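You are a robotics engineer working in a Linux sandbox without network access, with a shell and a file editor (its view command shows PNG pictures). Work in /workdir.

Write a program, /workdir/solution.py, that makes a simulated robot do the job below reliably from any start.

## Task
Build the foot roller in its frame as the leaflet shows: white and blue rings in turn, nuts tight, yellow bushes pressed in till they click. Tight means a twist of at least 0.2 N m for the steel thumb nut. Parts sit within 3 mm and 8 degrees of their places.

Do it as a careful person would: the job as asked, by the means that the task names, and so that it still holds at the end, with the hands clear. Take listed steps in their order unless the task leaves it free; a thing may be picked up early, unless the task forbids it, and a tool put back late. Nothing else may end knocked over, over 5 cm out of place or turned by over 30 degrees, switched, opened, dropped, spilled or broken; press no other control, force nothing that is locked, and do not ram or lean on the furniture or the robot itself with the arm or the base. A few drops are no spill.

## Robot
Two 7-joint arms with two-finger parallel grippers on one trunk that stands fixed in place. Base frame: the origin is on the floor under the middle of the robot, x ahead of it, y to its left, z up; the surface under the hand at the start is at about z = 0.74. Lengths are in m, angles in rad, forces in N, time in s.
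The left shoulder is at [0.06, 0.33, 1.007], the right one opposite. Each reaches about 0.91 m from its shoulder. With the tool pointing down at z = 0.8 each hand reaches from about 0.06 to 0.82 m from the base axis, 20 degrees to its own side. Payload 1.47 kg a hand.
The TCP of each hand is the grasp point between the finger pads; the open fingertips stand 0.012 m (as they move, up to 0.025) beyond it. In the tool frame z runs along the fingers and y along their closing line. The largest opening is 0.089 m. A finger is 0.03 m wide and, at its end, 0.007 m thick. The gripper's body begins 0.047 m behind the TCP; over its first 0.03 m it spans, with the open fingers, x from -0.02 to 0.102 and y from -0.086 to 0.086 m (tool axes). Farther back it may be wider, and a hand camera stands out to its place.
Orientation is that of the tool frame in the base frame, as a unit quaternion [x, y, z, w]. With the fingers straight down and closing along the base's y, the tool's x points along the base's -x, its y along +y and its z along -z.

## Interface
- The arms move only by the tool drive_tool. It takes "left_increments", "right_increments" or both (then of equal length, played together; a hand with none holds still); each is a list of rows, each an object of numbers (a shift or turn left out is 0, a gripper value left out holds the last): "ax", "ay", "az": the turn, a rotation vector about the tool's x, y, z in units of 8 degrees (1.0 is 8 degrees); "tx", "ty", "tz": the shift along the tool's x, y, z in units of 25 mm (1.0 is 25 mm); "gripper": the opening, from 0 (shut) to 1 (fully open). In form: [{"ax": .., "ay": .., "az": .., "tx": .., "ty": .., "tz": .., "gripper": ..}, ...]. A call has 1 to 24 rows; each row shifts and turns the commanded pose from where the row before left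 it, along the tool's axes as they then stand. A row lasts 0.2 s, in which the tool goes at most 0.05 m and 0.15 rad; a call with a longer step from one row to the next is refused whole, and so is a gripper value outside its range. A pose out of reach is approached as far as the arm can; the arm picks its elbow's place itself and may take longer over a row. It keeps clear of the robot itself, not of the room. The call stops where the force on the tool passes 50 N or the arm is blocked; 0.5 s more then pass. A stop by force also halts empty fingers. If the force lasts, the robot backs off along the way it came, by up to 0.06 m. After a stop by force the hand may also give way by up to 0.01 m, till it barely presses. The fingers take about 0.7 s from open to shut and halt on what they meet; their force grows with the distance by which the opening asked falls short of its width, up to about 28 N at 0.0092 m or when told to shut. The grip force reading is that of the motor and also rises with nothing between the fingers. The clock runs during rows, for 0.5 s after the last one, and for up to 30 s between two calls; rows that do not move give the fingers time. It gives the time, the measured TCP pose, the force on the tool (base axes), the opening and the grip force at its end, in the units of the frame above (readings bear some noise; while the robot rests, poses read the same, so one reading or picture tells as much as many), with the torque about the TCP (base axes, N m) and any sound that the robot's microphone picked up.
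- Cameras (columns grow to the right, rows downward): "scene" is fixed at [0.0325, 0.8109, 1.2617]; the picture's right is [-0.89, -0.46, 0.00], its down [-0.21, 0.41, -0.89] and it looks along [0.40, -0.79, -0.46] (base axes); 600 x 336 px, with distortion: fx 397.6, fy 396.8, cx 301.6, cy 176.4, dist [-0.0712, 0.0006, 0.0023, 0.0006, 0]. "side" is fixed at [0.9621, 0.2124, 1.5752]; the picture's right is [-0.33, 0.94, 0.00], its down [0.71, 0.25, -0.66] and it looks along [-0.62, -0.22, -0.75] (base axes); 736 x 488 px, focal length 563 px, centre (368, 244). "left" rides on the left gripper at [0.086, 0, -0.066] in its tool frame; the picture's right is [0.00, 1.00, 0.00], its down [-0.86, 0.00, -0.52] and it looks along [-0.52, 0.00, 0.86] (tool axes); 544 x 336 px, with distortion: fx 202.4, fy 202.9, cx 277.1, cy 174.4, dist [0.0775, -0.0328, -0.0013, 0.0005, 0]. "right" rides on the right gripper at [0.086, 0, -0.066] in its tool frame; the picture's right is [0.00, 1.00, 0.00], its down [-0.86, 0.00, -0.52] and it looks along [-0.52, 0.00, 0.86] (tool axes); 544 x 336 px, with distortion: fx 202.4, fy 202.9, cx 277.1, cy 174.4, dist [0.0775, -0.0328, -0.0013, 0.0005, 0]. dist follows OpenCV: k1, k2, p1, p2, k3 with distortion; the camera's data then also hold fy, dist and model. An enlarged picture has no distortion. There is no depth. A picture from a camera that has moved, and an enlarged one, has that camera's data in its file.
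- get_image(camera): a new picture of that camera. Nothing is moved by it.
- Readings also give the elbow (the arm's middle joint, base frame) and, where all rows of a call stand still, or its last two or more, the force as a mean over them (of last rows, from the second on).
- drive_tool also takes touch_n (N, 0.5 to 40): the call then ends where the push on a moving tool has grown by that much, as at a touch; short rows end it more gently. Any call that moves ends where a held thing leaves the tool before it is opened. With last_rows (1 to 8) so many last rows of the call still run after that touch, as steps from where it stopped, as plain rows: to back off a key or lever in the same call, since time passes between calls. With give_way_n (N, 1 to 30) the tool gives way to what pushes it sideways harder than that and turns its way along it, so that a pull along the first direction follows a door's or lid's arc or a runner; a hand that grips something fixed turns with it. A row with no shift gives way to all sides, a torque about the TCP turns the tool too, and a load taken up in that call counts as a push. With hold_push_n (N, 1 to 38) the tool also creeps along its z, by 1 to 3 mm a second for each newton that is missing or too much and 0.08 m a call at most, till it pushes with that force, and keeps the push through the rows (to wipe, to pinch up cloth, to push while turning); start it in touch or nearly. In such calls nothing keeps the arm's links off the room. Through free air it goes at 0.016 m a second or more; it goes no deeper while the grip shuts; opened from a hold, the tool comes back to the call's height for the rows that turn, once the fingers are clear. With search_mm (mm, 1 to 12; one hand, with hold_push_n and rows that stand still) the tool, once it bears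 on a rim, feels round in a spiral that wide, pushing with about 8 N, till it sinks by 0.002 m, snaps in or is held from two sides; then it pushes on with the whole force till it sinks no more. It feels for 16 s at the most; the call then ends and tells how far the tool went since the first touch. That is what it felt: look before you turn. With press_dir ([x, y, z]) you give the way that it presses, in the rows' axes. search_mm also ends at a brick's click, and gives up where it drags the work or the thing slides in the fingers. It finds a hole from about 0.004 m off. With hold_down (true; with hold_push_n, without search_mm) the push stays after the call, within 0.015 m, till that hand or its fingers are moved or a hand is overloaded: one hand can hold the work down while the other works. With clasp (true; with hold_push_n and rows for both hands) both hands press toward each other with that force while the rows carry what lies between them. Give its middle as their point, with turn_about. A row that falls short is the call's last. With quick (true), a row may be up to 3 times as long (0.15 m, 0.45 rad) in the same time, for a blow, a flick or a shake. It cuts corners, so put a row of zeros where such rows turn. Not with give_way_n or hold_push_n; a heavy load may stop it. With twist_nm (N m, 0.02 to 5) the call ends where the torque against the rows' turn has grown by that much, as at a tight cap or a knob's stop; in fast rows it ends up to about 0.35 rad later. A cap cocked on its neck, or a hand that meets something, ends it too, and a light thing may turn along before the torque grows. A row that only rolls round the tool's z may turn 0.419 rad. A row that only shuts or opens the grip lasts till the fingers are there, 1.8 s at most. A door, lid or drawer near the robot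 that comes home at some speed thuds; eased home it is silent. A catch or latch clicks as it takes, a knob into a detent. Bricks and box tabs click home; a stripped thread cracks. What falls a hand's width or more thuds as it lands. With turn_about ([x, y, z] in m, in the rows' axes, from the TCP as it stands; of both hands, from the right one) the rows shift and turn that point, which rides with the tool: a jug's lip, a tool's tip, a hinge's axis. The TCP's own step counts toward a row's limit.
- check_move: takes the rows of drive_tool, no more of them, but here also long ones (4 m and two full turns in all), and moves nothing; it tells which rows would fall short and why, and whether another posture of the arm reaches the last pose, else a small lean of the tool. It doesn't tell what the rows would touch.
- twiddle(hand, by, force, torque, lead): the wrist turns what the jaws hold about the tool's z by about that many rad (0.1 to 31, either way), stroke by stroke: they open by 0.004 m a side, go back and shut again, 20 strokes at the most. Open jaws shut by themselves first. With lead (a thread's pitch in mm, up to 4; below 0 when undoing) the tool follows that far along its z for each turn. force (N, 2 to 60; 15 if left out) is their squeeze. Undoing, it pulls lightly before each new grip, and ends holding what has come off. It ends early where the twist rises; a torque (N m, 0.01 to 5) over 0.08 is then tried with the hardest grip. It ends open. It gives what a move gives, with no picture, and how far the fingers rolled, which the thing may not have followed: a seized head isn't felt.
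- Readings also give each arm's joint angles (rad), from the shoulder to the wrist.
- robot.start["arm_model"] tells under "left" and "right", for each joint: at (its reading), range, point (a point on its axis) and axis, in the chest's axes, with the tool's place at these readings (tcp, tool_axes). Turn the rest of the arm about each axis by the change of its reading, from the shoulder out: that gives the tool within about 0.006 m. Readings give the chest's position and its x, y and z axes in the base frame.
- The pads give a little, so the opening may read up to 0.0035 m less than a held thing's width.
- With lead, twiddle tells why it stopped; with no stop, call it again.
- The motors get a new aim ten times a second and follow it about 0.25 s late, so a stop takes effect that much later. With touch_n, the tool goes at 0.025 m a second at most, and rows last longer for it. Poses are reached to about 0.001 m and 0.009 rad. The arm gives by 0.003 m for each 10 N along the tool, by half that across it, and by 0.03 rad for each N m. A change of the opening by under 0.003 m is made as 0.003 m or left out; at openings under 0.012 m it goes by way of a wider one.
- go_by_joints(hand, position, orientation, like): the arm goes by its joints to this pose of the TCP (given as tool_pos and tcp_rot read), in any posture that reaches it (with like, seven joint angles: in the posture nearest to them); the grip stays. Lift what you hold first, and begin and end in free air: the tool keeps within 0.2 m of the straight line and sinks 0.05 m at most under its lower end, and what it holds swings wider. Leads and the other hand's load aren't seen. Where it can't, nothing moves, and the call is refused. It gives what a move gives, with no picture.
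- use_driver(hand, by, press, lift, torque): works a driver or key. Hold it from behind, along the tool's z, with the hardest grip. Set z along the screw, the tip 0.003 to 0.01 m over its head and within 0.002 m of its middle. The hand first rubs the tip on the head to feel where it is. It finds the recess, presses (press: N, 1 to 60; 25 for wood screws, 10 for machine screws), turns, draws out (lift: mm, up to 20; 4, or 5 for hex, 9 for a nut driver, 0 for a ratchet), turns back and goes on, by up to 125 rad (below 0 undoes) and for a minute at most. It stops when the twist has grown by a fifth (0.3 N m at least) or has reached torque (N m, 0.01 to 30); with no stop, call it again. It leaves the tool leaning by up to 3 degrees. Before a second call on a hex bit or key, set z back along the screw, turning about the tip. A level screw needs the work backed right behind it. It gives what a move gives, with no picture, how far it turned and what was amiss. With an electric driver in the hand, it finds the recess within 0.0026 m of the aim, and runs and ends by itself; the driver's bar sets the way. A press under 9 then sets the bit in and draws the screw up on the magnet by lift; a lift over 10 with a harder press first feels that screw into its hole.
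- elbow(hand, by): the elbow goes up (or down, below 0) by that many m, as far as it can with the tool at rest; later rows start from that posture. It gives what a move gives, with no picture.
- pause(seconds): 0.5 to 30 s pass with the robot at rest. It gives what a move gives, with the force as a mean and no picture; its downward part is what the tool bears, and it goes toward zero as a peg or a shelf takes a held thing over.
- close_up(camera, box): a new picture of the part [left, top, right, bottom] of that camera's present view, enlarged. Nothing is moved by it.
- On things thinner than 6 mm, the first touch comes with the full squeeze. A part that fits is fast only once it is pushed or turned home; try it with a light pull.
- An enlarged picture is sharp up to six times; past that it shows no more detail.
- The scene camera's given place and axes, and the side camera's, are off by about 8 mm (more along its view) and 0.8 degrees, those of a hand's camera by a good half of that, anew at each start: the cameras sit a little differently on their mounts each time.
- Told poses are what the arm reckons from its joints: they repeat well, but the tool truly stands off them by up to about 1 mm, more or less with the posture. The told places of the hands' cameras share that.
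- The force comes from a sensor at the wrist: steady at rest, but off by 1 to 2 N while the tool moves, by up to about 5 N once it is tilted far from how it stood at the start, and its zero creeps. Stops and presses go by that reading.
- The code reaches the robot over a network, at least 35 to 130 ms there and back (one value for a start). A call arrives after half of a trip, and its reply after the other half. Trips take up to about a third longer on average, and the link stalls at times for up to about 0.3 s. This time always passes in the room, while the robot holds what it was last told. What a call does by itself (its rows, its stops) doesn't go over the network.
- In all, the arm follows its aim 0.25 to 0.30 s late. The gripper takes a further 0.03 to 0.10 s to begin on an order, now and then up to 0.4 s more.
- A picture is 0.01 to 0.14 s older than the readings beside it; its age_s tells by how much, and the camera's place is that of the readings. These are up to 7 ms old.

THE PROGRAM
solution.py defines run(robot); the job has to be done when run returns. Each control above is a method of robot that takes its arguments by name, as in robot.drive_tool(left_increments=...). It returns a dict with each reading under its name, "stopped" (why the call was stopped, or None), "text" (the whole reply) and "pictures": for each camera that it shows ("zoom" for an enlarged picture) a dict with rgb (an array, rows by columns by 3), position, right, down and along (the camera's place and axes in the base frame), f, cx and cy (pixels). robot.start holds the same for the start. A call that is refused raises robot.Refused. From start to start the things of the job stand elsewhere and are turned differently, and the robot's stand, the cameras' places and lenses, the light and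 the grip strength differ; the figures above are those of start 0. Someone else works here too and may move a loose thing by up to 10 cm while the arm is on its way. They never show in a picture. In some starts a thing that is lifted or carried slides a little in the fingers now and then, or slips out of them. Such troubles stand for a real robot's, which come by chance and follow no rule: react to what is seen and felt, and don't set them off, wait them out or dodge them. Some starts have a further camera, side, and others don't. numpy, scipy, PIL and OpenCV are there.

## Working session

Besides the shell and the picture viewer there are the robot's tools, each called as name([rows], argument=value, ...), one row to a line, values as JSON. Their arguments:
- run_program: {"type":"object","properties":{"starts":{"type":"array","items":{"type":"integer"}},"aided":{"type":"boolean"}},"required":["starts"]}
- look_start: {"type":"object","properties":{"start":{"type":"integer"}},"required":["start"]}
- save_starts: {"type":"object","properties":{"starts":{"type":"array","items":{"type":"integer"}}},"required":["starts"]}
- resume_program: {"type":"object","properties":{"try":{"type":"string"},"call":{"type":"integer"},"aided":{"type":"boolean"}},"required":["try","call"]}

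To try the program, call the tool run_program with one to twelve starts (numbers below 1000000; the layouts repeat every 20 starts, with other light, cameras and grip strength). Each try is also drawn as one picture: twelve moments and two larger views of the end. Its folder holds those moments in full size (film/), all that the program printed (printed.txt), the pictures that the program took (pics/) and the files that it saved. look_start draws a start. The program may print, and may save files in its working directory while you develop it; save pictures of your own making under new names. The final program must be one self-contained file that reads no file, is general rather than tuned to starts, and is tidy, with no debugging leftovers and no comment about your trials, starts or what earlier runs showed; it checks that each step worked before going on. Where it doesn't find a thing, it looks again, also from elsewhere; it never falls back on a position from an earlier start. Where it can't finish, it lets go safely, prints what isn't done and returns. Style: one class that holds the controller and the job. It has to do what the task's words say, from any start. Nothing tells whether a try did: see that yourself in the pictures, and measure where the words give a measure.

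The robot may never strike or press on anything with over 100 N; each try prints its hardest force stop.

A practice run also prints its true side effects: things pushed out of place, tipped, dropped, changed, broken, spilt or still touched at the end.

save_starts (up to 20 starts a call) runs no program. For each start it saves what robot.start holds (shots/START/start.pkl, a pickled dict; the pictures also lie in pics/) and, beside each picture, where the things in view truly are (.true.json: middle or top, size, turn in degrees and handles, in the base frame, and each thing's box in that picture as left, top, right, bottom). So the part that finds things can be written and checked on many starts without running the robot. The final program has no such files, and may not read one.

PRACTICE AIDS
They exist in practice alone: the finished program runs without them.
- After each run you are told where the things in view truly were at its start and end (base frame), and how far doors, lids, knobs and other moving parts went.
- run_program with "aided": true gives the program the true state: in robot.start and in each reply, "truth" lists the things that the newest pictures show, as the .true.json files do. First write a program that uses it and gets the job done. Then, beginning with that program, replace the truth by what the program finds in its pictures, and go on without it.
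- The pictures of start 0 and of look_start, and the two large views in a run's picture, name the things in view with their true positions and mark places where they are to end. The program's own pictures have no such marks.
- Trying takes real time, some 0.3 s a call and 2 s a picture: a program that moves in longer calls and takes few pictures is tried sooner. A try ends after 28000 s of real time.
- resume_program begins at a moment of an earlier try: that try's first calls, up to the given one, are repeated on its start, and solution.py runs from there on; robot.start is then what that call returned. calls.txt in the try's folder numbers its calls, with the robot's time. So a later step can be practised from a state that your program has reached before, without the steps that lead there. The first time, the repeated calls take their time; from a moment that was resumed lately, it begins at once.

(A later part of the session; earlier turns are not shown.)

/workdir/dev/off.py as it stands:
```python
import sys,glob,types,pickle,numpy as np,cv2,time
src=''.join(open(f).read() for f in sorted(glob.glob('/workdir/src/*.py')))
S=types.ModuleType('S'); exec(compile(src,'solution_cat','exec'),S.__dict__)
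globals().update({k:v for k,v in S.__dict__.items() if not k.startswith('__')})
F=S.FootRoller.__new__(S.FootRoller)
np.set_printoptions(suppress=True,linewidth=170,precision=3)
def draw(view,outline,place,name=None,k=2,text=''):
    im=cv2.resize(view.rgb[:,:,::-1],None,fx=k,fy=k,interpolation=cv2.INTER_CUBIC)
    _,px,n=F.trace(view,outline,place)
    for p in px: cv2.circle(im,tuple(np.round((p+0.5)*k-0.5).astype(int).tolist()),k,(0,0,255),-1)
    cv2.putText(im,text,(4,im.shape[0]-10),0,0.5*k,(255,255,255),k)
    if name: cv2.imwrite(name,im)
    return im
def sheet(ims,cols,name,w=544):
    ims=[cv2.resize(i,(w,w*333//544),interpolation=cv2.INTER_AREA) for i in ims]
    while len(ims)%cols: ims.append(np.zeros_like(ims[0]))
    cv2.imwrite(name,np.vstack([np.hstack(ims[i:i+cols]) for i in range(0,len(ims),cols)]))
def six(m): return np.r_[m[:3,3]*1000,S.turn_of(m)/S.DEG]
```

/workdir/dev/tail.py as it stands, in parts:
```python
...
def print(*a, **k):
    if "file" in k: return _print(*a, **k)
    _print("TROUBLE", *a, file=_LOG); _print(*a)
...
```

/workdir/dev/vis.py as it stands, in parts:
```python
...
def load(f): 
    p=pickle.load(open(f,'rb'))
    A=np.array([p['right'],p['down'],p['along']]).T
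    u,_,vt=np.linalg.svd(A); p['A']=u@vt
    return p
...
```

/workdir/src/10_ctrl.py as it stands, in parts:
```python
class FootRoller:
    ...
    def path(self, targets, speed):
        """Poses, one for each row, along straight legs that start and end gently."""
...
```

```bash
cd /workdir && python3 -c "
import sys; sys.path.insert(0,'dev')
from off import *
o=pickle.load(open(glob.glob('runs/018*/views.pkl')[0],'rb'))
print(str(o[0][1])[:900])
sheet([np.ascontiguousarray(o[i][0]['rgb'][::-1,::-1,::-1]) for i in (0,3,6,9)],2,'dev/t1.png',w=900)"
```

```text
[{'name': 'hexagon shaft', 'centre': [0.41, 0.099, 0.76], 'size': [0.022, 0.022, 0.136], 'yaw': -71.0, 'tilt': 81, 'foot_top_z': [0.737, 0.782]}, {'name': 'knobbed ring', 'centre': [0.545, 0.284, 0.749], 'size': [0.054, 0.049, 0.018], 'yaw': -124.0, 'tilt': 0, 'foot_top_z': [0.74, 0.758]}, {'name': 'ribbed ring', 'centre': [0.433, -0.101, 0.749], 'size': [0.037, 0.037, 0.018], 'yaw': -118.0, 'tilt': 0, 'foot_top_z': [0.74, 0.758]}, {'name': 'knobbed ring', 'centre': [0.635, 0.013, 0.749], 'size': [0.054, 0.049, 0.018], 'yaw': 71.0, 'tilt': 180, 'foot_top_z': [0.74, 0.758]}, {'name': 'ribbed ring', 'centre': [0.525, -0.041, 0.749], 'size': [0.037, 0.037, 0.018], 'yaw': 179.0, 'tilt': 0, 'foot_top_z': [0.74, 0.758]}, {'name': 'knobbed ring', 'centre': [0.581, 0.418, 0.749], 'size': [0.054, 0.049, 0.018], 'yaw': 112.0, 'tilt': 0, 'foot_top_z': [0.74, 0.758]}, {'name': 'hexagon shaft', 'cent
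```

```bash
cd /workdir && wc -l src/*.py && cat src/00_head.py src/05_shapes.py
```

```text
  104 src/00_head.py
  154 src/05_shapes.py
  193 src/10_ctrl.py
  100 src/20_fit.py
  143 src/30_find.py
  105 src/40_plan.py
  139 src/50_handle.py
  162 src/60_job.py
 1100 total
"""Builds the foot roller FR-10 in its frame, in the order of the leaflet.

Poses are 4x4 matrices in the base frame. Lengths are in metres, angles in radians.
"""
from types import SimpleNamespace

import cv2
import numpy as np
from scipy.ndimage import distance_transform_edt, maximum_filter
from scipy.spatial.transform import Rotation

MM = 0.001
DEG = np.pi / 180
UP = np.array([0.0, 0.0, 1.0])

# The robot.
SIDE = {"left": 1, "right": -1}
SHOULDER = np.array([0.06, 0.33, 1.007])
ARM_LENGTH, WRIST_BACK, WRIST_ASIDE = 0.649, 0.247, 0.076
PALM = 47 * MM
FULL_GAP, SPARE_GAP = 0.089, 0.012
ROW_SHIFT, ROW_TURN = 0.025, 8 * DEG
WRIST_RANGE = 2.65

# The bench, mapped in square cells.
TABLE_Z, TRAVEL_Z = 0.74, 0.94
CELL = 2 * MM
SURVEY = ((0.0, 0.1), (0.0, 0.38))
MAP_X, MAP_Y = np.arange(0.1, 1.0, CELL), np.arange(-0.74, 0.74, CELL)

# The frame, from the middle of its lower plate's top; y runs along it.
FRAME_Z = 14 * MM
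SHAFT_Y, POST_Y = 30 * MM, 76 * MM
COLLAR_TOP, PLATE_TOP, SHAFT_TOP, STUD_TOP = 18 * MM, 121 * MM, 137 * MM, 139 * MM
HEX_TOP, FLANGE = 108 * MM, 9.5 * MM
JIG_HALF = np.array([39, 116]) * MM

# Tightening and pressing.
NUT_PITCH, NUT_TWIST = 1 * MM, 0.35
PRESS_GAP, PRESS_FORCE = 13 * MM, 36

# The shafts' stand.
STAND_HALF = np.array([20, 68]) * MM
STAND_PITCH, STAND_TOP, STORED_SHAFT_TOP = 35 * MM, 20 * MM, 143 * MM


def pose(position=(0, 0, 0), turn=(0, 0, 0)):
    """The pose with this position and rotation vector."""
    matrix = np.eye(4)
    matrix[:3, :3] = Rotation.from_rotvec(turn).as_matrix()
    matrix[:3, 3] = position
    return matrix


def upright(position, yaw=0.0):
    """The pose of a thing that stands level."""
    return pose(position, yaw * UP)


def hand_pose(position, yaw, lean=0.0):
    """The tool pointing down; a positive lean raises its camera."""
    return upright(position, yaw) @ pose(turn=(0, np.pi + lean, 0))


def shifted(matrix, by):
    return pose(by) @ matrix


def carry(matrix, points):
    """Points taken from a pose's own frame into the frame it is given in."""
    return np.asarray(points, float) @ matrix[:3, :3].T + matrix[:3, 3]


def distance(first, second):
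    """How far apart two poses are, seen from above."""
    return np.hypot(*(first[:2, 3] - second[:2, 3]))


def turn_of(matrix):
    return Rotation.from_matrix(matrix[:3, :3]).as_rotvec()


def yaw_of(matrix):
    return np.arctan2(-matrix[0, 1], matrix[1, 1])


def wrap(angle, period=2 * np.pi):
    return (angle + period / 2) % period - period / 2


def solve(misfits, values, tolerance, rounds):
    """The values that make the misfits small; misfits over the tolerance count less and less."""
    for _ in range(rounds):
        errors = misfits(values)
        slopes = np.column_stack([misfits(values + 1e-5 * way) - errors for way in np.eye(len(values))]) / 1e-5
        weights = (1 + (errors / tolerance) ** 2) ** -0.25
        values = values - np.linalg.lstsq(slopes * weights[:, None], errors * weights, rcond=None)[0]
    return values


def unit(vectors):
    return vectors / np.maximum(np.linalg.norm(vectors, axis=-1, keepdims=True), 1e-12)


# ---------------------------------------------------------------------- the shapes of the parts
# An outline is a function of the eye's place. It gives points on the part's visible edges with the
# edges' directions, six numbers a row, in the part's own frame, whose origin is the middle of its top.

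def polygon(radii, angles, centre=(0, 0)):
    return np.stack([radii * np.cos(angles), radii * np.sin(angles)], -1) + centre


def circle(radius, centre=(0, 0), corners=36):
    return polygon(radius, (np.arange(corners) + 0.5) * 2 * np.pi / corners, centre)


def rectangle(half_x, half_y, centre=(0, 0)):
    return np.array([[1, 1], [-1, 1], [-1, -1], [1, -1]]) * (half_x, half_y) + centre


def ribbed(root, tip, count):
    angles = (np.arange(count)[:, None] + (0.15, 0.365, 0.635, 0.85)) * 2 * np.pi / count
    return polygon(np.tile((root, tip, tip, root), count), angles.ravel())


def rim(eye, corners, z, face=(1, 0), pieces=1):
    """The seen part of a level edge that borders a face which looks (upward, outward) by so much."""
    sides = np.roll(corners, -1, 0) - corners
    flat = (corners[:, None] + sides[:, None] * ((np.arange(pieces) + 0.5) / pieces)[:, None]).reshape(-1, 2)
    points = np.column_stack([flat, np.full(len(flat), z)])
    along = np.column_stack([unit(sides).repeat(pieces, 0), np.zeros(len(flat))])
    normals = unit(face[0] * UP + face[1] * np.cross(along, UP))
    return np.hstack([points, along])[np.sum(normals * unit(eye - points), 1) > 0.1]


def flanks(eye, radius, low, high, centre=(0, 0), pieces=4):
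    """The two sides of an upright cylinder as they stand out against the background."""
    toward = eye[:2] - centre
    angles = np.arctan2(toward[1], toward[0]) + np.array([-1, 1]) * np.arccos(radius / np.hypot(*toward).clip(radius))
    return np.array([[*spot, z, 0, 0, 1] for spot in polygon(radius, angles, centre)
                     for z in np.linspace(low, high, pieces + 2)[1:-1]])


def hexagon_hole(eye):
    return np.vstack([rim(eye, circle(9.55 * MM, corners=6), 0, pieces=5),
                      rim(eye, circle(7.17 * MM, corners=6), -2 * MM, (1, -1), pieces=8)])


def blue_outline(eye):
    return np.vstack([hexagon_hole(eye), rim(eye, ribbed(17.1 * MM, 19.1 * MM, 18), 0)])


def white_outline(eye):
    edges = [hexagon_hole(eye), rim(eye, circle(18.55 * MM), 0)]
    for spot in polygon(19.8 * MM, np.arange(6) * 60 * DEG):
        knob = np.array([*spot, -9 * MM])
        sight = unit(eye - knob)
        across = unit(np.cross(sight, UP + 1e-6))
        spokes = circle(1, corners=18) @ np.array([across, np.cross(sight, across)])
        points = knob + 7.27 * MM * spokes
        level_with_top = points - sight * points[:, 2:] / max(sight[2], 0.05)
        seen = np.minimum(np.hypot(*points[:, :2].T), np.hypot(*level_with_top[:, :2].T)) > 20 * MM
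        edges.append(np.hstack([points, np.cross(sight, spokes)])[seen])
    return np.vstack(edges)


def nut_outline(eye):
    return np.vstack([rim(eye, ribbed(12.55 * MM, 13.7 * MM, 20), 0), rim(eye, circle(3.35 * MM), 0)])


def bush_outline(eye):
    return np.vstack([rim(eye, circle(12.54 * MM), -0.35 * MM), rim(eye, circle(4.2 * MM, corners=24), 0),
                      rim(eye, circle(12.54 * MM), -9.5 * MM, (0, 1)), flanks(eye, 12.54 * MM, -9.5 * MM, 0)])


def plate_outline(eye):
    edge, foot = (rim(eye, rectangle(89.5 * MM, 22.85 * MM), z, (0, way), pieces=24) for z, way in ((0, -1), (-9.6 * MM, 1)))
    edges = [rim(eye, rectangle(11.15 * MM, 6.15 * MM), 0, pieces=10), edge[np.abs(edge[:, :2]).min(1) < 17 * MM],
             edge[np.abs(edge[:, 0]) < 84 * MM], foot[np.abs(foot[:, 0]) < 84 * MM]]
    for x in (-1, 1):
        edges += [rim(eye, circle(8.35 * MM, (x * SHAFT_Y, 0), 24), -1.15 * MM, (1, -1)),
                  rim(eye, circle(3.5 * MM, (x * POST_Y, 0), 16), -1.3 * MM, (1, -1))]
    return np.vstack(edges)


def shaft_outline(eye):
    collar = rim(eye, circle(11.1 * MM), -119 * MM)
    sight = unit(eye[:2])
    hidden = (np.abs(collar[:, :2] @ (sight[1], -sight[0])) < 7.5 * MM) & (collar[:, :2] @ sight < 0)
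    return np.vstack([rim(eye, circle(2.6 * MM, corners=16), 0), flanks(eye, 3.94 * MM, -23 * MM, -3 * MM, pieces=10),
                      collar[~hidden], rim(eye, circle(11.1 * MM), -123.2 * MM, (0, 1))])


def frame_outline(eye):
    """The frame's label and white bushes; its origin is the middle of the lower plate's top."""
    edges = [rim(eye, rectangle(5.08 * MM, 15.08 * MM, (-19 * MM, 0)), 0, pieces=12)]
    for centre in ((0, -SHAFT_Y), (0, SHAFT_Y)):
        bush = circle(12.03 * MM, centre)
        edges += [rim(eye, bush, 0, (0, 1)), rim(eye, bush, 13.45 * MM, (0, -1)),
                  flanks(eye, 12.03 * MM, 0, 13.45 * MM, centre),
                  rim(eye, circle(4.1 * MM, centre, 24), 12.35 * MM, (1, -1))]
    return np.vstack(edges)


def part_kind(name, outline, height, half, width, hold, period):
    """Sizes in mm: half its footprint, its width in the grip, the fingertips' height over its underside.

    A part is gripped along its own y, and fits the same way after a turn by its period (degrees).
    """
    return SimpleNamespace(name=name, outline=outline, height=height * MM, half=np.array(half) * MM,
                           width=width * MM, hold=hold * MM, period=period * DEG)


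SHAFT = part_kind("shaft", shaft_outline, 136, (11, 11), 12, 86, 60)
WHITE = part_kind("white ring", white_outline, 18, (27, 27), 49, 4, 60)
BLUE = part_kind("blue ring", blue_outline, 18, (19, 19), 37, 4, 60)
PLATE = part_kind("top plate", plate_outline, 11, (90, 23), 46, 2.5, 180)
NUT = part_kind("thumb nut", nut_outline, 15, (14, 14), 27, 4, 18)
BUSH = part_kind("yellow bush", bush_outline, 16, (12.5, 12.5), 25, 7.5, 15)


def leaflet():
    """The parts in the order of the leaflet, each with its pose in the frame."""
    steps = [(SHAFT, side * SHAFT_Y, SHAFT_TOP) for side in (1, -1)]
    for layer in range(5):
        top, white_y = COLLAR_TOP + (layer + 1) * WHITE.height, (-1) ** layer * SHAFT_Y
        steps += [(BLUE, -white_y, top), (WHITE, white_y, top)]
    steps.append((PLATE, 0, PLATE_TOP))
    steps += [(NUT, side * POST_Y, PLATE_TOP + NUT.height) for side in (1, -1)]
    steps += [(BUSH, side * SHAFT_Y, PLATE_TOP + FLANGE) for side in (1, -1)]
    return [SimpleNamespace(kind=kind, pose=upright((0, y, top), 0 if kind in (WHITE, BLUE) else np.pi / 2))
            for kind, y, top in steps]


def fingertip(gap):
    """How far the fingertips stand beyond the TCP."""
    return 25 * MM - 13 * MM * (gap / FULL_GAP) ** 3.2


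def gripper_boxes(gap):
    """The gripper's +y half with the wrist, as boxes: from and to along the tool's x, y and z."""
    pad, tip = gap / 2 / MM, fingertip(gap) / MM
    return MM * np.array([[-15, 15, pad, pad + 10, tip - 22, tip], [-15, 15, pad, pad + 19, -20, tip - 22],
                          [-13, 13, pad, pad + 30, -35, -15], [-13, 13, 0, pad + 42, -75, -35],
                          [-25, 25, 0, 54, -80, -47], [-32, 32, 0, 54, -115, -75], [-39, 39, 0, 54, -170, -115],
                          [-58, 0, 0, 18, -116, -77], [0, 102, 0, 23, -115, -47], [-60, 60, 0, 60, -300, -170]])


def column(place, half, top):
    """Points that fill a thing from the bench up; a square footprint stands for a round one."""
    if half[0] == half[1]:
        flat = np.vstack([circle(half[0], corners=int(half[0] / MM) + 2), circle(half[0] / 2, corners=8)])
    else:
        flat = np.stack(np.meshgrid(*(np.linspace(-h, h, int(h / (3.5 * MM)) + 2) for h in half)), -1).reshape(-1, 2)
    flat = flat @ place[:2, :2].T + place[:2, 3]
    return np.vstack([np.column_stack([flat, np.full(len(flat), z)]) for z in np.arange(top, TABLE_Z, -12 * MM)])
```

```bash
cd /workdir && cat src/10_ctrl.py src/20_fit.py
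```

```text
class FootRoller:
    """The controller of both arms and the job they do. One hand works at a time."""

    def __init__(self, robot):
        self.robot = robot
        self.state = robot.start
        self.hand = "right"
        self.aim = self.tool()
        self.lens = {hand: robot.start["pictures"][hand] for hand in SIDE}
        self.mount = {hand: np.linalg.inv(self.tool(hand)) @ self.told_camera(self.lens[hand]) for hand in SIDE}
        self.mount_error = {hand: np.eye(4) for hand in SIDE}
        self.frames = {}      # the frame's pose as each arm measures it
        self.stand, self.stand_score = None, 0.35
        self.things = []      # loose parts where they were last seen
        self.fitted = []      # parts that are in, with their poses in the frame
        self.held = None      # the part in the hand, with its pose in the tool's frame
        self.clicks = 0
        self.mat = np.zeros((len(MAP_X), len(MAP_Y)), bool)

    @property
    def frame(self):
        return self.frames[self.hand]

    # ------------------------------------------------------------------ the arms

    def reading(self, name, hand=None):
        return np.asarray(self.state[f"{hand or self.hand}_{name}"])

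    def tool(self, hand=None):
        """The measured pose of a hand's TCP."""
        return pose(self.reading("tool_pos", hand), Rotation.from_quat(self.reading("tcp_rot", hand)).as_rotvec())

    @staticmethod
    def shoulder(hand):
        return SHOULDER * (1, SIDE[hand], 1)

    def bearing(self, hand, point):
        """The direction in which a point lies from a hand's shoulder."""
        away = point - self.shoulder(hand)
        return np.arctan2(away[1], away[0])

    def wrist_angle(self, hand, target):
        """Roughly where the last joint stands when the tool is at this pose."""
        return wrap(SIDE[hand] * (yaw_of(target) - self.bearing(hand, target[:3, 3])) - np.pi)

    def spare_reach(self, hand, target):
        """How far the arm is from being stretched out at this pose."""
        toward = self.shoulder(hand) - carry(target, (0, 0, -WRIST_BACK))
        along = toward @ target[:3, 2]
        return ARM_LENGTH - np.hypot(along, np.linalg.norm(toward - along * target[:3, 2]) - WRIST_ASIDE)

    def reaches(self, hand, target):
        """Whether a hand can take this pose, and the same one at the height of travel."""
        above = shifted(target, max(TRAVEL_Z - target[2, 3], 0) * UP)
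        return (min(self.spare_reach(hand, target), self.spare_reach(hand, above)) > 10 * MM
                and abs(self.wrist_angle(hand, target)) < WRIST_RANGE
                and SIDE[hand] * self.bearing(hand, target[:3, 3]) > -72 * DEG)

    def drawn_in(self, target):
        """The pose, moved toward the shoulder as far as the reach asks."""
        inward = -unit((target[:3, 3] - self.shoulder(self.hand)) * (1, 1, 0))
        return next(place for place in (shifted(target, inward * by) for by in np.arange(0, 1, 0.005))
                    if self.spare_reach(self.hand, place) > 12 * MM)

    def path(self, targets, speed):
        """Poses, one for each row, along straight legs that start and end gently."""
        start, poses, side = self.aim, [], SIDE[self.hand]
        joint = self.reading("joint angles")[6]
        wrist = joint + wrap(self.wrist_angle(self.hand, start) - joint)
        for end in targets:
            sweep = self.bearing(self.hand, end[:3, 3]) - self.bearing(self.hand, start[:3, 3])
            swing = wrap(yaw_of(end) - yaw_of(start))
            if abs(swing) + abs(sweep) > 0.6:
                swing = side * (self.wrist_angle(self.hand, end) - wrist) + sweep
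            wrist += side * (swing - sweep)
            rest = turn_of(np.linalg.inv(upright((0, 0, 0), swing) @ start) @ end)
            shift = end[:3, 3] - start[:3, 3]
            length = max(np.linalg.norm(shift) / (0.2 * speed), np.hypot(swing, np.linalg.norm(rest)) / 0.135)
            count = int(np.ceil(length)) + (2 if length > 1 else 0) or 1
            steps = np.minimum(np.minimum(np.arange(1, count + 1), np.arange(count, 0, -1)), 3)
            for share in np.cumsum(steps) / steps.sum():
                step = upright((0, 0, 0), share * swing) @ start @ pose(turn=share * rest)
                step[:3, 3] = start[:3, 3] + share * shift
                poses.append(step)
            start = end
        return poses

    def play(self, poses, gap=None, **options):
        """Drives the hand through the poses; returns why it stopped early, or None."""
        for first in range(0, len(poses), 24):
            before, rows = self.aim, []
            for target in poses[first:first + 24]:
                step = np.linalg.inv(before) @ target
                values = np.concatenate([step[:3, 3] / ROW_SHIFT, turn_of(step) / ROW_TURN])
                rows.append(dict(zip(("tx", "ty", "tz", "ax", "ay", "az"), np.round(values, 5).tolist())))
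                before = target
            if gap is not None:
                rows[0]["gripper"] = float(np.clip(gap / FULL_GAP, 0, 1))
            self.state = self.robot.drive_tool(**{f"{self.hand}_increments": rows}, **options)
            self.clicks += any(sound in self.state["text"] for sound in ("snap", "click"))
            miss = np.linalg.inv(before) @ self.tool()
            trust = 1.0 if self.state["stopped"] or np.linalg.norm(miss[:3, 3]) > 2 * MM else 0.35
            self.aim = before @ pose(trust * miss[:3, 3], trust * turn_of(miss))
            if self.state["stopped"]:
                return self.state["stopped"]
        return None

    def move(self, *targets, gap=None, speed=0.2, rest=1):
        """Moves through free air and rests there for some rows."""
        for legs, tolerance in ((targets, 3 * MM), (targets[-1:], 8 * MM)):
            stopped = self.play(self.path(legs, speed) + [legs[-1]] * rest, gap)
            if stopped:
                raise RuntimeError(f"the {self.hand} arm {stopped}")
            if np.linalg.norm(self.tool()[:3, 3] - legs[-1][:3, 3]) < tolerance:
                return
        raise RuntimeError(f"the {self.hand} arm fell short of its aim")

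    def feel(self, target, force, speed=0.02):
        """Moves slowly toward a pose; tells whether it met something on the way."""
        return self.play(self.path([target], speed), touch_n=force) is not None

    def grip(self, gap):
        self.play([self.aim], gap)

    def raised(self, target, height=TRAVEL_Z):
        return shifted(target, max(height - target[2, 3], 0) * UP)

    def travel(self, target, gap=None, rest=1):
        """Goes to a pose over everything that stands on the bench, keeping in front of the leaflet."""
        legs = [self.raised(self.aim), self.raised(target), target]
        if self.frames and abs(target[1, 3] - self.aim[1, 3]) > 0.05:
            limit = max(frame[0, 3] for frame in self.frames.values()) + 0.12
            legs[1:1] = [shifted(leg, (limit - leg[0, 3], 0, 0)) for leg in legs[:2] if leg[0, 3] > limit]
        self.move(*[leg for leg, last in zip(legs, [self.aim] + legs) if not np.allclose(leg, last)] or [target],
                  gap=gap, rest=rest)

    def park(self):
        side = SIDE[self.hand]
        self.travel(hand_pose((0.33, side * 0.52, 1.03), side * 2.4), rest=0)

    def use(self, hand):
        """Makes this hand the working one, with the other out of its way."""
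        if hand != self.hand:
            self.park()
            self.hand = hand
            self.aim = self.tool()

    # ------------------------------------------------------------------ the cameras

    @staticmethod
    def told_camera(picture):
        axes = np.array([picture["right"], picture["down"], picture["along"]]).T
        return pose(picture["position"], Rotation.from_matrix(axes).as_rotvec())

    def view(self, picture):
        """A picture of the hand's camera with its corrected place and the tool's pose at that time."""
        told = self.told_camera(picture)
        return SimpleNamespace(
            rgb=picture["rgb"], told=told, camera=told @ self.mount_error[self.hand],
            tool=self.tool(), dist=picture.get("dist"),
            focal=np.array([picture["f"], picture.get("fy", picture["f"])]),
            centre=np.array([picture["cx"], picture["cy"]]) - 0.5)

    @staticmethod
    def project(view, points, camera=None):
        """Pixel coordinates of points."""
        camera = view.camera if camera is None else camera
        local = (np.asarray(points) - camera[:3, 3]) @ camera[:3, :3]
        flat = local[..., :2] / np.maximum(local[..., 2:], 1e-3)
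        if view.dist is not None:
            k1, k2, p1, p2, k3 = view.dist
            x, y = flat[..., 0], flat[..., 1]
            r2 = np.minimum(x * x + y * y, 2.7)
            radial = 1 + r2 * (k1 + r2 * (k2 + r2 * k3))
            flat = np.stack([x * radial + 2 * p1 * x * y + p2 * (r2 + 2 * x * x),
                             y * radial + 2 * p2 * x * y + p1 * (r2 + 2 * y * y)], -1)
        return flat * view.focal + view.centre

    def wide(self):
        return self.view(self.robot.get_image(camera=self.hand)["pictures"][self.hand])

    def zoom(self, outline, place, margin):
        """An enlarged picture of an outline with a margin round it."""
        lens = self.view(self.lens[self.hand])
        lens.camera = self.tool() @ self.mount[self.hand] @ self.mount_error[self.hand]
        pixels, size = self.trace(lens, outline, place)[1], np.array(lens.rgb.shape[1::-1])
        part = np.max((np.ptp(pixels, axis=0) + 2 * margin * self.scale(lens, place)) / size)
        if part > 0.8:
            return self.wide()
        half = size / 2 * max(part, 1 / 6)
        middle = np.clip((pixels.min(0) + pixels.max(0)) / 2, half, size - half)
        box = np.round(np.concatenate([middle - half, middle + half])).astype(int).tolist()
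        return self.view(self.robot.close_up(camera=self.hand, box=box)["pictures"]["zoom"])

    # ------------------------------------------------------------------ fitting outlines to pictures

    def trace(self, view, outline, place):
        """An outline's points in the part's frame, their pixels and their normals in the picture."""
        edges = outline(carry(np.linalg.inv(place), view.camera[:3, 3]))
        pixels = self.project(view, carry(place, edges[:, :3]))
        ahead = self.project(view, carry(place, edges[:, :3] + 0.1 * MM * edges[:, 3:]))
        return edges[:, :3], pixels, unit(ahead - pixels) @ [[0, 1], [-1, 0]]

    @staticmethod
    def scale(view, place):
        """Pixels for each metre at a place."""
        return view.focal[0] / max((place[:3, 3] - view.camera[:3, 3]) @ view.camera[:3, 2], 0.02)

    @staticmethod
    def slopes(view, blur):
        """The change of colour across the picture along its columns and rows, in units of its grain."""
        smooth = cv2.GaussianBlur(np.sqrt(view.rgb.astype(np.float32) + 10), (0, 0), blur)
        slopes = np.stack(np.gradient(smooth, axis=(1, 0)), -1)
        return slopes / (np.median(np.sqrt(np.sum(slopes ** 2, (2, 3)))) + 0.02 / blur)

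    def search(self, view, outline, guess, slack, step):
        """The pose on a grid round a guess at which the outline lies best on the picture's edges."""
        slopes = self.slopes(view, max(0.8, 0.35 * step * self.scale(view, guess)))
        across = np.linalg.norm(slopes @ polygon(1, np.arange(8) * np.pi / 8).T.astype(np.float32), axis=2)
        across = np.maximum(across - np.roll(across, 4, 2), 0)
        merit = np.pad(across / (across + 4), ((1, 1), (1, 1), (0, 0)))
        radius = np.linalg.norm(self.trace(view, outline, guess)[0], axis=1).mean()
        ticks = [np.linspace(-s, s, 2 * int(s / size + 0.5) + 1) * (s >= size / 2)
                 for s, size in zip(slack, [step] * 3 + [step / radius] * 3)]
        shifts, turns = (np.stack(np.meshgrid(*three), -1).reshape(-1, 3) for three in (ticks[:3], ticks[3:]))
        best = (-1, guess)
        for turn in turns:
            place = guess @ pose(turn=turn)
            points, _, normals = self.trace(view, outline, place)
            bins = np.round(np.arctan2(normals[:, 1], normals[:, 0]) * 8 / np.pi).astype(int) % 8
            pixels = self.project(view, carry(place, points) + (shifts @ guess[:3, :3].T)[:, None])
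            cells = np.clip(np.round(pixels).astype(int) + 1, 0, np.array(merit.shape[1::-1]) - 1)
            scores = merit[cells[..., 1], cells[..., 0], bins].mean(1)
            if scores.max() > best[0]:
                best = (scores.max(), guess @ pose(shifts[scores.argmax()], turn))
        return best[1]

    def match(self, view, slopes, outline, place, reach):
        """The picture's edges within reach of an outline, and the share of the outline that lies on one."""
        points, pixels, normals = self.trace(view, outline, place)
        scale, size = self.scale(view, place), np.array(slopes.shape[1::-1])
        inside = np.all((pixels > 2) & (pixels < size - 3), 1)
        if inside.sum() < 0.3 * len(points):
            return SimpleNamespace(view=view, points=points[:0], normals=normals[:0], levels=np.zeros(0), share=0.0)
        points, pixels, normals = points[inside], pixels[inside], normals[inside]
        offsets = np.linspace(-1, 1, 25) * max(reach * scale, 2.0)
        spots = (pixels[:, None] + offsets[:, None] * normals[:, None]).astype(np.float32)
        samples = np.stack([cv2.remap(np.ascontiguousarray(slopes[..., axis]), spots, None, cv2.INTER_CUBIC)
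                            for axis in (0, 1)], -1)
        across, along = (np.linalg.norm(np.einsum("nkca,na->nkc", samples, way), axis=2)
                         for way in (normals, normals @ [[0, 1], [-1, 0]]))
        before, here, after = across[:, :-2], across[:, 1:-1], across[:, 2:]
        peaks = (here >= before) & (here > after) & (here > 2.0) & (here > 1.3 * along[:, 1:-1])
        merit = peaks * np.sqrt(here) * np.exp(-(offsets[1:-1] / offsets[-1]) ** 2)
        found = np.flatnonzero(merit.max(1) > 0)
        at = (found, merit.argmax(1)[found])
        vertex = (after[at] - before[at]) / (2 * (2 * here[at] - before[at] - after[at]))
        offset = offsets[at[1] + 1] + vertex * (offsets[1] - offsets[0])
        return SimpleNamespace(view=view, points=points[found], normals=normals[found],
                               levels=np.sum(pixels[found] * normals[found], 1) + offset,
                               share=np.sum(np.abs(offset) < max(0.25 * MM * scale, 0.7)) / len(points))

    def misfit(self, matches, place, camera=None):
        """How far the matched edges lie from the outline, in millimetres."""
        pixels = self.project(matches.view, carry(place, matches.points), camera)
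        return (np.sum(pixels * matches.normals, 1) - matches.levels) / (self.scale(matches.view, place) * MM)

    def fit(self, view, outline, guess, slack, play=0.0, step=0.8 * MM):
        """Finds a part in a picture; gives its pose and the share of its outline that is seen there.

        The part is sought within slack of the guess, in shifts along and turns about its own axes.
        The fine fit may also use the further play.
        """
        place = self.search(view, outline, guess, slack, step)
        spread = np.maximum(slack, play) + np.zeros(6)
        free, slopes = spread > 0, self.slopes(view, 1.0)
        start = np.linalg.inv(guess) @ place
        values = np.concatenate([start[:3, 3], turn_of(start)])[free] / spread[free]

        def placed(values):
            change = np.zeros(6)
            change[free] = values * spread[free]
            return guess @ pose(change[:3], change[3:])

        for reach in (1.5 * step, 0.8 * MM, 0.5 * MM, 0.4 * MM):
            matches = self.match(view, slopes, outline, placed(values), reach)
            values = solve(lambda v: np.concatenate([self.misfit(matches, placed(v)), 0.2 * v]), values, 0.2 * reach / MM, 4)
        matches = self.match(view, slopes, outline, placed(values), 0.4 * MM)
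        return SimpleNamespace(pose=placed(values), share=matches.share, matches=matches)

    def sight(self, outline, guess, slack, play=0.0, step=0.8 * MM):
        """Takes a close picture of where a part should be and fits its outline there."""
        return self.fit(self.zoom(outline, guess, max(slack[:3]) + 5 * MM), outline, guess, slack, play, step)
```

```bash
cd /workdir && cat src/30_find.py src/40_plan.py
```

```text
    # ------------------------------------------------------------------ finding things on the bench

    def chart(self, view):
        """Maps of the bench that tell where a picture shows each colour."""
        spots = np.stack(np.meshgrid(MAP_X, MAP_Y, [TABLE_Z + 12 * MM], indexing="ij"), -1)[:, :, 0]
        pixels = self.project(view, spots).astype(np.float32)
        sight = unit(spots - view.camera[:3, 3])
        seen = ((sight @ view.camera[:3, 2] > 0.55) & (sight[..., 2] < -0.5)
                & np.all((pixels > 1) & (pixels < np.array(view.rgb.shape[1::-1]) - 2), -1))
        cover = np.zeros(view.rgb.shape[:2], np.uint8)
        for part in self.fitted:
            box = [(*corner, z) for corner in rectangle(*part.kind.half) for z in (0, -part.kind.height)]
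            corners = self.project(view, carry(self.frame @ part.pose, box)).clip(-9999, 9999)
            cv2.fillConvexPoly(cover, cv2.convexHull(corners.astype(np.int32)), 1)
        seen &= cv2.remap(cover, pixels, None, cv2.INTER_NEAREST) == 0
        smooth = cv2.GaussianBlur(view.rgb.astype(np.float32), (0, 0), 0.6) + 4
        colour = cv2.remap(smooth, pixels, None, cv2.INTER_LINEAR)
        red, green, blue = colour.transpose(2, 0, 1)
        mat = seen & (green > 1.3 * red) & (green > 1.03 * blue)
        light = colour.mean(2) / (np.median(colour.mean(2)[mat]) if mat.any() else 100)
        ring = seen & (blue > 1.25 * green) & (blue > 1.7 * red)
        yellow = seen & (red > 2.1 * blue) & (green > 1.7 * blue) & (red > 0.9 * green)
        tan = seen & ~yellow & (red > 1.3 * blue) & (red > 0.95 * green) & (light > 1)
        grey = seen & ~(mat | ring | yellow | tan)
        return SimpleNamespace(seen=seen, mat=mat, blue=ring, yellow=yellow, tan=tan,
                               white=grey & (light > 1.35), steel=grey & (light > 0.75), dark=grey & (light < 1.1))

    @staticmethod
    def share_in(mask, outer, inner=0.0):
        """For each cell, the share of a mask in a ring about it."""
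        steps = np.arange(-int(outer / CELL), int(outer / CELL) + 1) * CELL
        radii = np.hypot(*np.meshgrid(steps, steps))
        kernel = ((radii <= outer) & (radii >= inner)).astype(np.float32)
        return cv2.filter2D(mask.astype(np.float32), -1, kernel / kernel.sum())

    @staticmethod
    def cell(points):
        """The map's rows and columns of points."""
        cells = np.round((np.asarray(points)[..., :2] - (MAP_X[0], MAP_Y[0])) / CELL).astype(int)
        return cells[..., 0].clip(0, len(MAP_X) - 1), cells[..., 1].clip(0, len(MAP_Y) - 1)

    def best_block(self, chart, mask, half, yaws, likely):
        """The best of the likely places for a rectangle of one colour on the mat, with its score."""
        cells = np.argwhere(likely)
        middles = cells[::len(cells) // 1500 + 1] * CELL + (MAP_X[0], MAP_Y[0])
        grid = np.stack(np.meshgrid(*(np.arange(2 * MM - h, h, 5 * MM) for h in half + 15 * MM)), -1).reshape(-1, 2)
        beyond = np.max(np.abs(grid) - half, 1)
        best = (0.0, np.eye(4))
        for yaw in yaws if len(cells) else ():
            spots = middles[:, None] + grid @ upright((0, 0, 0), yaw)[:2, :2].T
            scores = mask[self.cell(spots[:, beyond < 0])].mean(1) * chart.mat[self.cell(spots[:, beyond > 4 * MM])].mean(1)
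            if scores.max() > best[0]:
                best = (scores.max(), upright((*middles[scores.argmax()], TABLE_Z), yaw))
        return best

    def spot_parts(self, chart):
        """The loose parts that a chart shows."""
        label = (self.share_in(chart.white, 6 * MM) > 0.3) & (self.share_in(chart.dark, 22 * MM, 14 * MM) > 0.5)
        score, place = self.best_block(chart, chart.dark, PLATE.half, np.arange(0, 180, 5) * DEG, label)
        things = [SimpleNamespace(kind=PLATE, pose=shifted(place, PLATE.height * UP), score=score)] if score > 0.55 else []
        for kind, mask, hole, body in ((WHITE, chart.white, 8, 19), (BLUE, chart.blue, 8, 17),
                                       (BUSH, chart.yellow, 5, 11), (NUT, chart.steel, 4, 11)):
            margin = kind.half[0] + 11 * MM, kind.half[0] + 4 * MM
            scores = self.share_in(mask, body * MM, hole * MM) - self.share_in(mask, *margin)
            scores = cv2.GaussianBlur(scores, (0, 0), 1) * (self.share_in(chart.mat, *margin) > 0.35)
            for row, col in np.argwhere((scores > 0.76) & (scores == maximum_filter(scores, 15))):
                place = upright((MAP_X[row], MAP_Y[col], TABLE_Z + kind.height))
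                things.append(SimpleNamespace(kind=kind, pose=place, score=scores[row, col]))
        return things

    def on_fixture(self, point):
        """Whether a point lies over the jig or the shafts' stand."""
        return any(place is not None and np.all(np.abs(carry(np.linalg.inv(place), point)[:2]) < half + 6 * MM)
                   for place, half in ((self.frame, JIG_HALF), (self.stand, STAND_HALF)))

    def look_round(self):
        """Takes a wide picture and brings the list of loose parts up to date."""
        chart = self.chart(self.wide())
        self.mat |= chart.mat
        bare = self.share_in(chart.mat, 12 * MM) > 0.75
        self.things = [thing for thing in self.things if not bare[self.cell(thing.pose[:3, 3])]]
        for new in self.spot_parts(chart):
            if not self.on_fixture(new.pose[:3, 3]):
                same = [old for old in self.things if distance(old.pose, new.pose) < 22 * MM]
                if all(new.score > old.score - 0.1 for old in same):
                    self.things = [old for old in self.things if distance(old.pose, new.pose) >= 22 * MM] + [new]
        return chart

    def look_from_over(self, point, height=TRAVEL_Z, lean=0.3, turn=0.0):
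        """Puts the camera over a point, as nearly as the arm allows, and looks round."""
        bearing = self.bearing(self.hand, point)
        out = max(np.hypot(*(point - self.shoulder(self.hand))[:2]) - 0.06, 0.3)
        spot = self.shoulder(self.hand)[:2] + polygon(out, bearing)
        self.travel(self.drawn_in(hand_pose((*spot, height), bearing + np.pi + turn, lean)), gap=FULL_GAP)
        return self.look_round()

    def find_frame(self):
        """Finds the frame roughly: a dark block with white marks in its middle."""
        for x, y in ((0.45, -0.1), (0.45, 0.08), (0.55, -0.2), (0.35, -0.3)):
            self.travel(hand_pose((x, y, 1.05), np.pi, 0.45), gap=FULL_GAP)
            chart = self.chart(self.wide())
            likely = (self.share_in(chart.white, 40 * MM) > 0.09) & (self.share_in(chart.dark, 40 * MM) > 0.4)
            score, place = self.best_block(chart, chart.seen & ~chart.mat, JIG_HALF, np.arange(-30, 31, 5) * DEG, likely)
            if score > 0.8:
                return shifted(place, FRAME_Z * UP)
        raise RuntimeError("the frame was not found")

    def calibrate(self, guess):
        """Measures the frame's pose and the camera's seat on the hand from views of the frame."""
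        side, sets = SIDE[self.hand], []
        near_yaw = side * self.bearing(self.hand, guess[:3, 3]) + 0.55
        for x, y, z, yaw, lean in ((-0.02, 0, 0.94, np.pi, 0.4), (0.03, -0.07, 0.95, np.pi, 0),
                                   (-0.05, 0, 1.03, np.pi, 0), (-0.07, 0.1, 0.95, np.pi, 0),
                                   (0, 0, 0.93, 4.1, 0), (-0.02, 0, 0.95, 2.1, -0.3),
                                   (0, 0, 0.93, 1.05, 0), (0, 0, 0.93, near_yaw, 0)):
            self.move(self.drawn_in(hand_pose((guess[0, 3] + x, guess[1, 3] + side * y, z), side * yaw, lean)), rest=3)
            slack = (12 * MM, 12 * MM, 0, 0, 0, 0) if sets else (18 * MM, 18 * MM, 0, 0, 0, 5 * DEG)
            seen = self.sight(frame_outline, guess, slack, (0, 0, 6 * MM, 0.03, 0.03, 0.03), 1.2 * MM)
            if seen.share > 0.6:
                guess = guess if sets else upright((*seen.pose[:2, 3], guess[2, 3]), yaw_of(seen.pose))
                sets.append(seen.matches)
        if len(sets) < 6:
            raise RuntimeError(f"the {self.hand} camera did not see the frame well enough")

        def solution(values):
            return pose(values[:3], values[3:6]), upright(guess[:3, 3] + values[6:9], yaw_of(guess) + values[9])

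        def misfits(values):
            error, frame = solution(values)
            return np.concatenate([self.misfit(matches, frame, matches.view.told @ error) for matches in sets])

        values = solve(misfits, np.zeros(10), 0.15, 12)
        self.mount_error[self.hand], self.frames[self.hand] = solution(values)

    def survey(self, spots, turn=0.0):
        """Looks over the working hand's side of the bench, from spots given from the frame."""
        for x, y in spots:
            chart = self.look_from_over(self.frame[:3, 3] + (x, SIDE[self.hand] * y, 0), 1.05, 0.45, turn)
            score, place = self.best_block(chart, chart.tan, np.array([18, 55]) * MM, np.arange(-90, 90, 5) * DEG,
                                           self.share_in(chart.tan, 14 * MM) > 0.7)
            if score > self.stand_score:
                self.stand_score, self.stand = score, place

    # ------------------------------------------------------------------ planning grips

    def depth_in_clutter(self):
        """For each cell, how far it lies inside the leaflet, the bins or unseen ground behind the jig."""
        free = cv2.morphologyEx(self.mat.astype(np.uint8), cv2.MORPH_CLOSE, np.ones((33, 33), np.uint8))
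        return distance_transform_edt((free == 0) & (MAP_X[:, None] > self.frame[0, 3] + 0.1)) * CELL

    def obstacles(self, without=None):
        """Points in everything that the gripper must not touch."""
        frame, floor = self.frame, self.frame[2, 3]
        points = [column(frame, JIG_HALF, floor + 5 * MM)]
        for side in (-1, 1):
            points += [column(frame @ pose((0, side * POST_Y, 0)), (6 * MM, 6 * MM), floor + STUD_TOP),
                       column(frame @ pose((0, side * SHAFT_Y, 0)), (12 * MM, 12 * MM), floor + COLLAR_TOP)]
        if self.stand is not None:
            points.append(column(self.stand, STAND_HALF, TABLE_Z + STAND_TOP))
        points += [column(frame @ part.pose, part.kind.half, floor + part.pose[2, 3]) for part in self.fitted]
        points += [column(thing.pose, thing.kind.half, thing.pose[2, 3]) for thing in self.things if thing is not without]
        depth = self.depth_in_clutter()[::3, ::3]
        rows, cols = np.nonzero((depth > 0) & (depth < 0.08))
        return np.vstack(points + [np.column_stack([MAP_X[3 * rows], MAP_Y[3 * cols], TABLE_Z + depth[rows, cols] / 0.3])])

    @staticmethod
    def room(target, gap, points, load=None):
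        """How far the gripper at a pose, and a part that it carries, stay from the points."""
        local, boxes = carry(np.linalg.inv(target), points), gripper_boxes(gap)
        if load:
            corners = carry(load.pose, [(*xy, z) for xy in rectangle(*load.kind.half) for z in (0, -load.kind.height)])
            boxes = np.vstack([boxes, np.column_stack([corners.min(0), corners.max(0)]).ravel()])
        local[:, 1] = np.abs(local[:, 1])
        local = local[(local[:, 1] < 0.12) & (np.abs(local[:, 0]) < 0.13), None]
        outside = np.maximum(boxes[:, ::2] - local, local - boxes[:, 1::2])
        return np.min(np.linalg.norm(outside.clip(0), axis=2) + outside.max(2).clip(None, 0), initial=0.03)

    def way_is_free(self, target, points):
        """Whether the hand can carry its part straight to a pose."""
        rooms = (self.room(place, self.held.kind.width, points, self.held) for place in [self.aim] + self.path([target], 0.15))
        least = min(next(rooms) - MM, 10 * MM)
        return self.reaches(self.hand, target) and all(room > least for room in rooms)

    @staticmethod
    def grip_pose(kind, lean=0.0):
        """The tool's pose in the frame of the part that it grips."""
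        hold = kind.hold + max(15 * MM * abs(np.sin(lean)) - 2 * MM, 0)
        return hand_pose((0, 0, hold - kind.height), 0, lean) @ pose((-10 * MM * np.sin(lean), 0, -fingertip(kind.width)))

    def seat_turn(self, hand, kind, seat):
        """The seat, turned so that the jaws can close across the frame, or None if the hand cannot serve it."""
        options = []
        for turn in np.arange(0, 2 * np.pi - 0.01, kind.period):
            place = seat @ upright((0, 0, 0), turn)
            target = place @ self.grip_pose(kind)
            askew = abs(wrap(yaw_of(place) - yaw_of(self.frame) - np.pi / 2, np.pi))
            if self.reaches(hand, target):
                options.append((4 * askew + abs(self.wrist_angle(hand, target)), len(options), place))
        return min(options)[2] if options else None

    def plan_grip(self, thing, seat):
        """Chooses the hand, the side of the part and the lean with which there is room to take it."""
        kind, points, options = thing.kind, self.obstacles(thing), []
        serves = {hand: self.seat_turn(hand, kind, seat) is not None for hand in SIDE}
        for lean in (0, 0.15, -0.15, 0.3, -0.3, 0.45, 0.6):
            for turn in np.arange(0, 2 * np.pi - 0.01, kind.period):
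                place = thing.pose @ upright((0, 0, 0), turn)
                target = place @ self.grip_pose(kind, lean)
                hands = [hand for hand in SIDE if self.reaches(hand, target)]
                room = self.room(target, kind.width + SPARE_GAP, points) if hands else 0
                for hand in hands:
                    cost = (-min(room, 12 * MM) / (4 * MM) + 10 * (room < 3 * MM) + 3 * (lean != 0 or not serves[hand])
                            + 2 * abs(lean) + 0.5 * (hand != self.hand) + 0.3 * abs(self.wrist_angle(hand, target) + 0.5)
                            + 4 * (kind is SHAFT) * abs(wrap(yaw_of(place) - yaw_of(self.stand) - np.pi / 2, np.pi))
                            + 10 * max(-SIDE[hand] * (place[1, 3] - self.frame[1, 3]), 0))
                    options.append(SimpleNamespace(cost=cost, room=room, hand=hand, place=place, lean=lean,
                                                   direct=lean == 0 and serves[hand]))
            if any(option.direct and option.room > 6 * MM for option in options):
                break
        best = min(options, key=lambda option: option.cost, default=None)
        if best is None or best.room < -3 * MM:
            raise RuntimeError(f"there is no room or reach to grip the {kind.name}")
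        return best

    def bare_spots(self, points):
        """Spots on the bare mat where the held part could lie, and the room that it would have there."""
        kind = self.held.kind
        taken = cv2.morphologyEx(self.mat.astype(np.uint8), cv2.MORPH_CLOSE, np.ones((9, 9), np.uint8)) == 0
        taken[self.cell(points)] = True
        clear = distance_transform_edt(~taken)[::8, ::8] * CELL - kind.half.mean()
        rows, cols = np.nonzero(clear > 10 * MM)
        heights = np.full(len(rows), self.frame[2, 3] - FRAME_Z + kind.height)
        return np.column_stack([MAP_X[8 * rows], MAP_Y[8 * cols], heights]), clear[rows, cols]

    def free_place(self, hand):
        """A pose on the bare mat for the held part, from which a hand can take it with upright fingers."""
        kind, points, now = self.held.kind, self.obstacles(), self.tool() @ self.held.pose
        spots, clear = self.bare_spots(points)
        for spot in spots[np.argsort(np.linalg.norm(spots - now[:3, 3], axis=1) - 8 * np.minimum(clear, 0.05))]:
            if self.reaches(hand, hand_pose(spot, self.bearing(hand, spot) + np.pi)):
                for turn in (0, 1, -1, 2, -2, 3):
                    place = upright(spot, yaw_of(now) + turn)
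                    target = place @ np.linalg.inv(self.held.pose)
                    if (self.reaches(self.hand, target)
                            and self.room(shifted(target, 5 * MM * UP), kind.width + SPARE_GAP, points, self.held) > 10 * MM):
                        return place
        raise RuntimeError(f"there is no free place for the {kind.name}")
```

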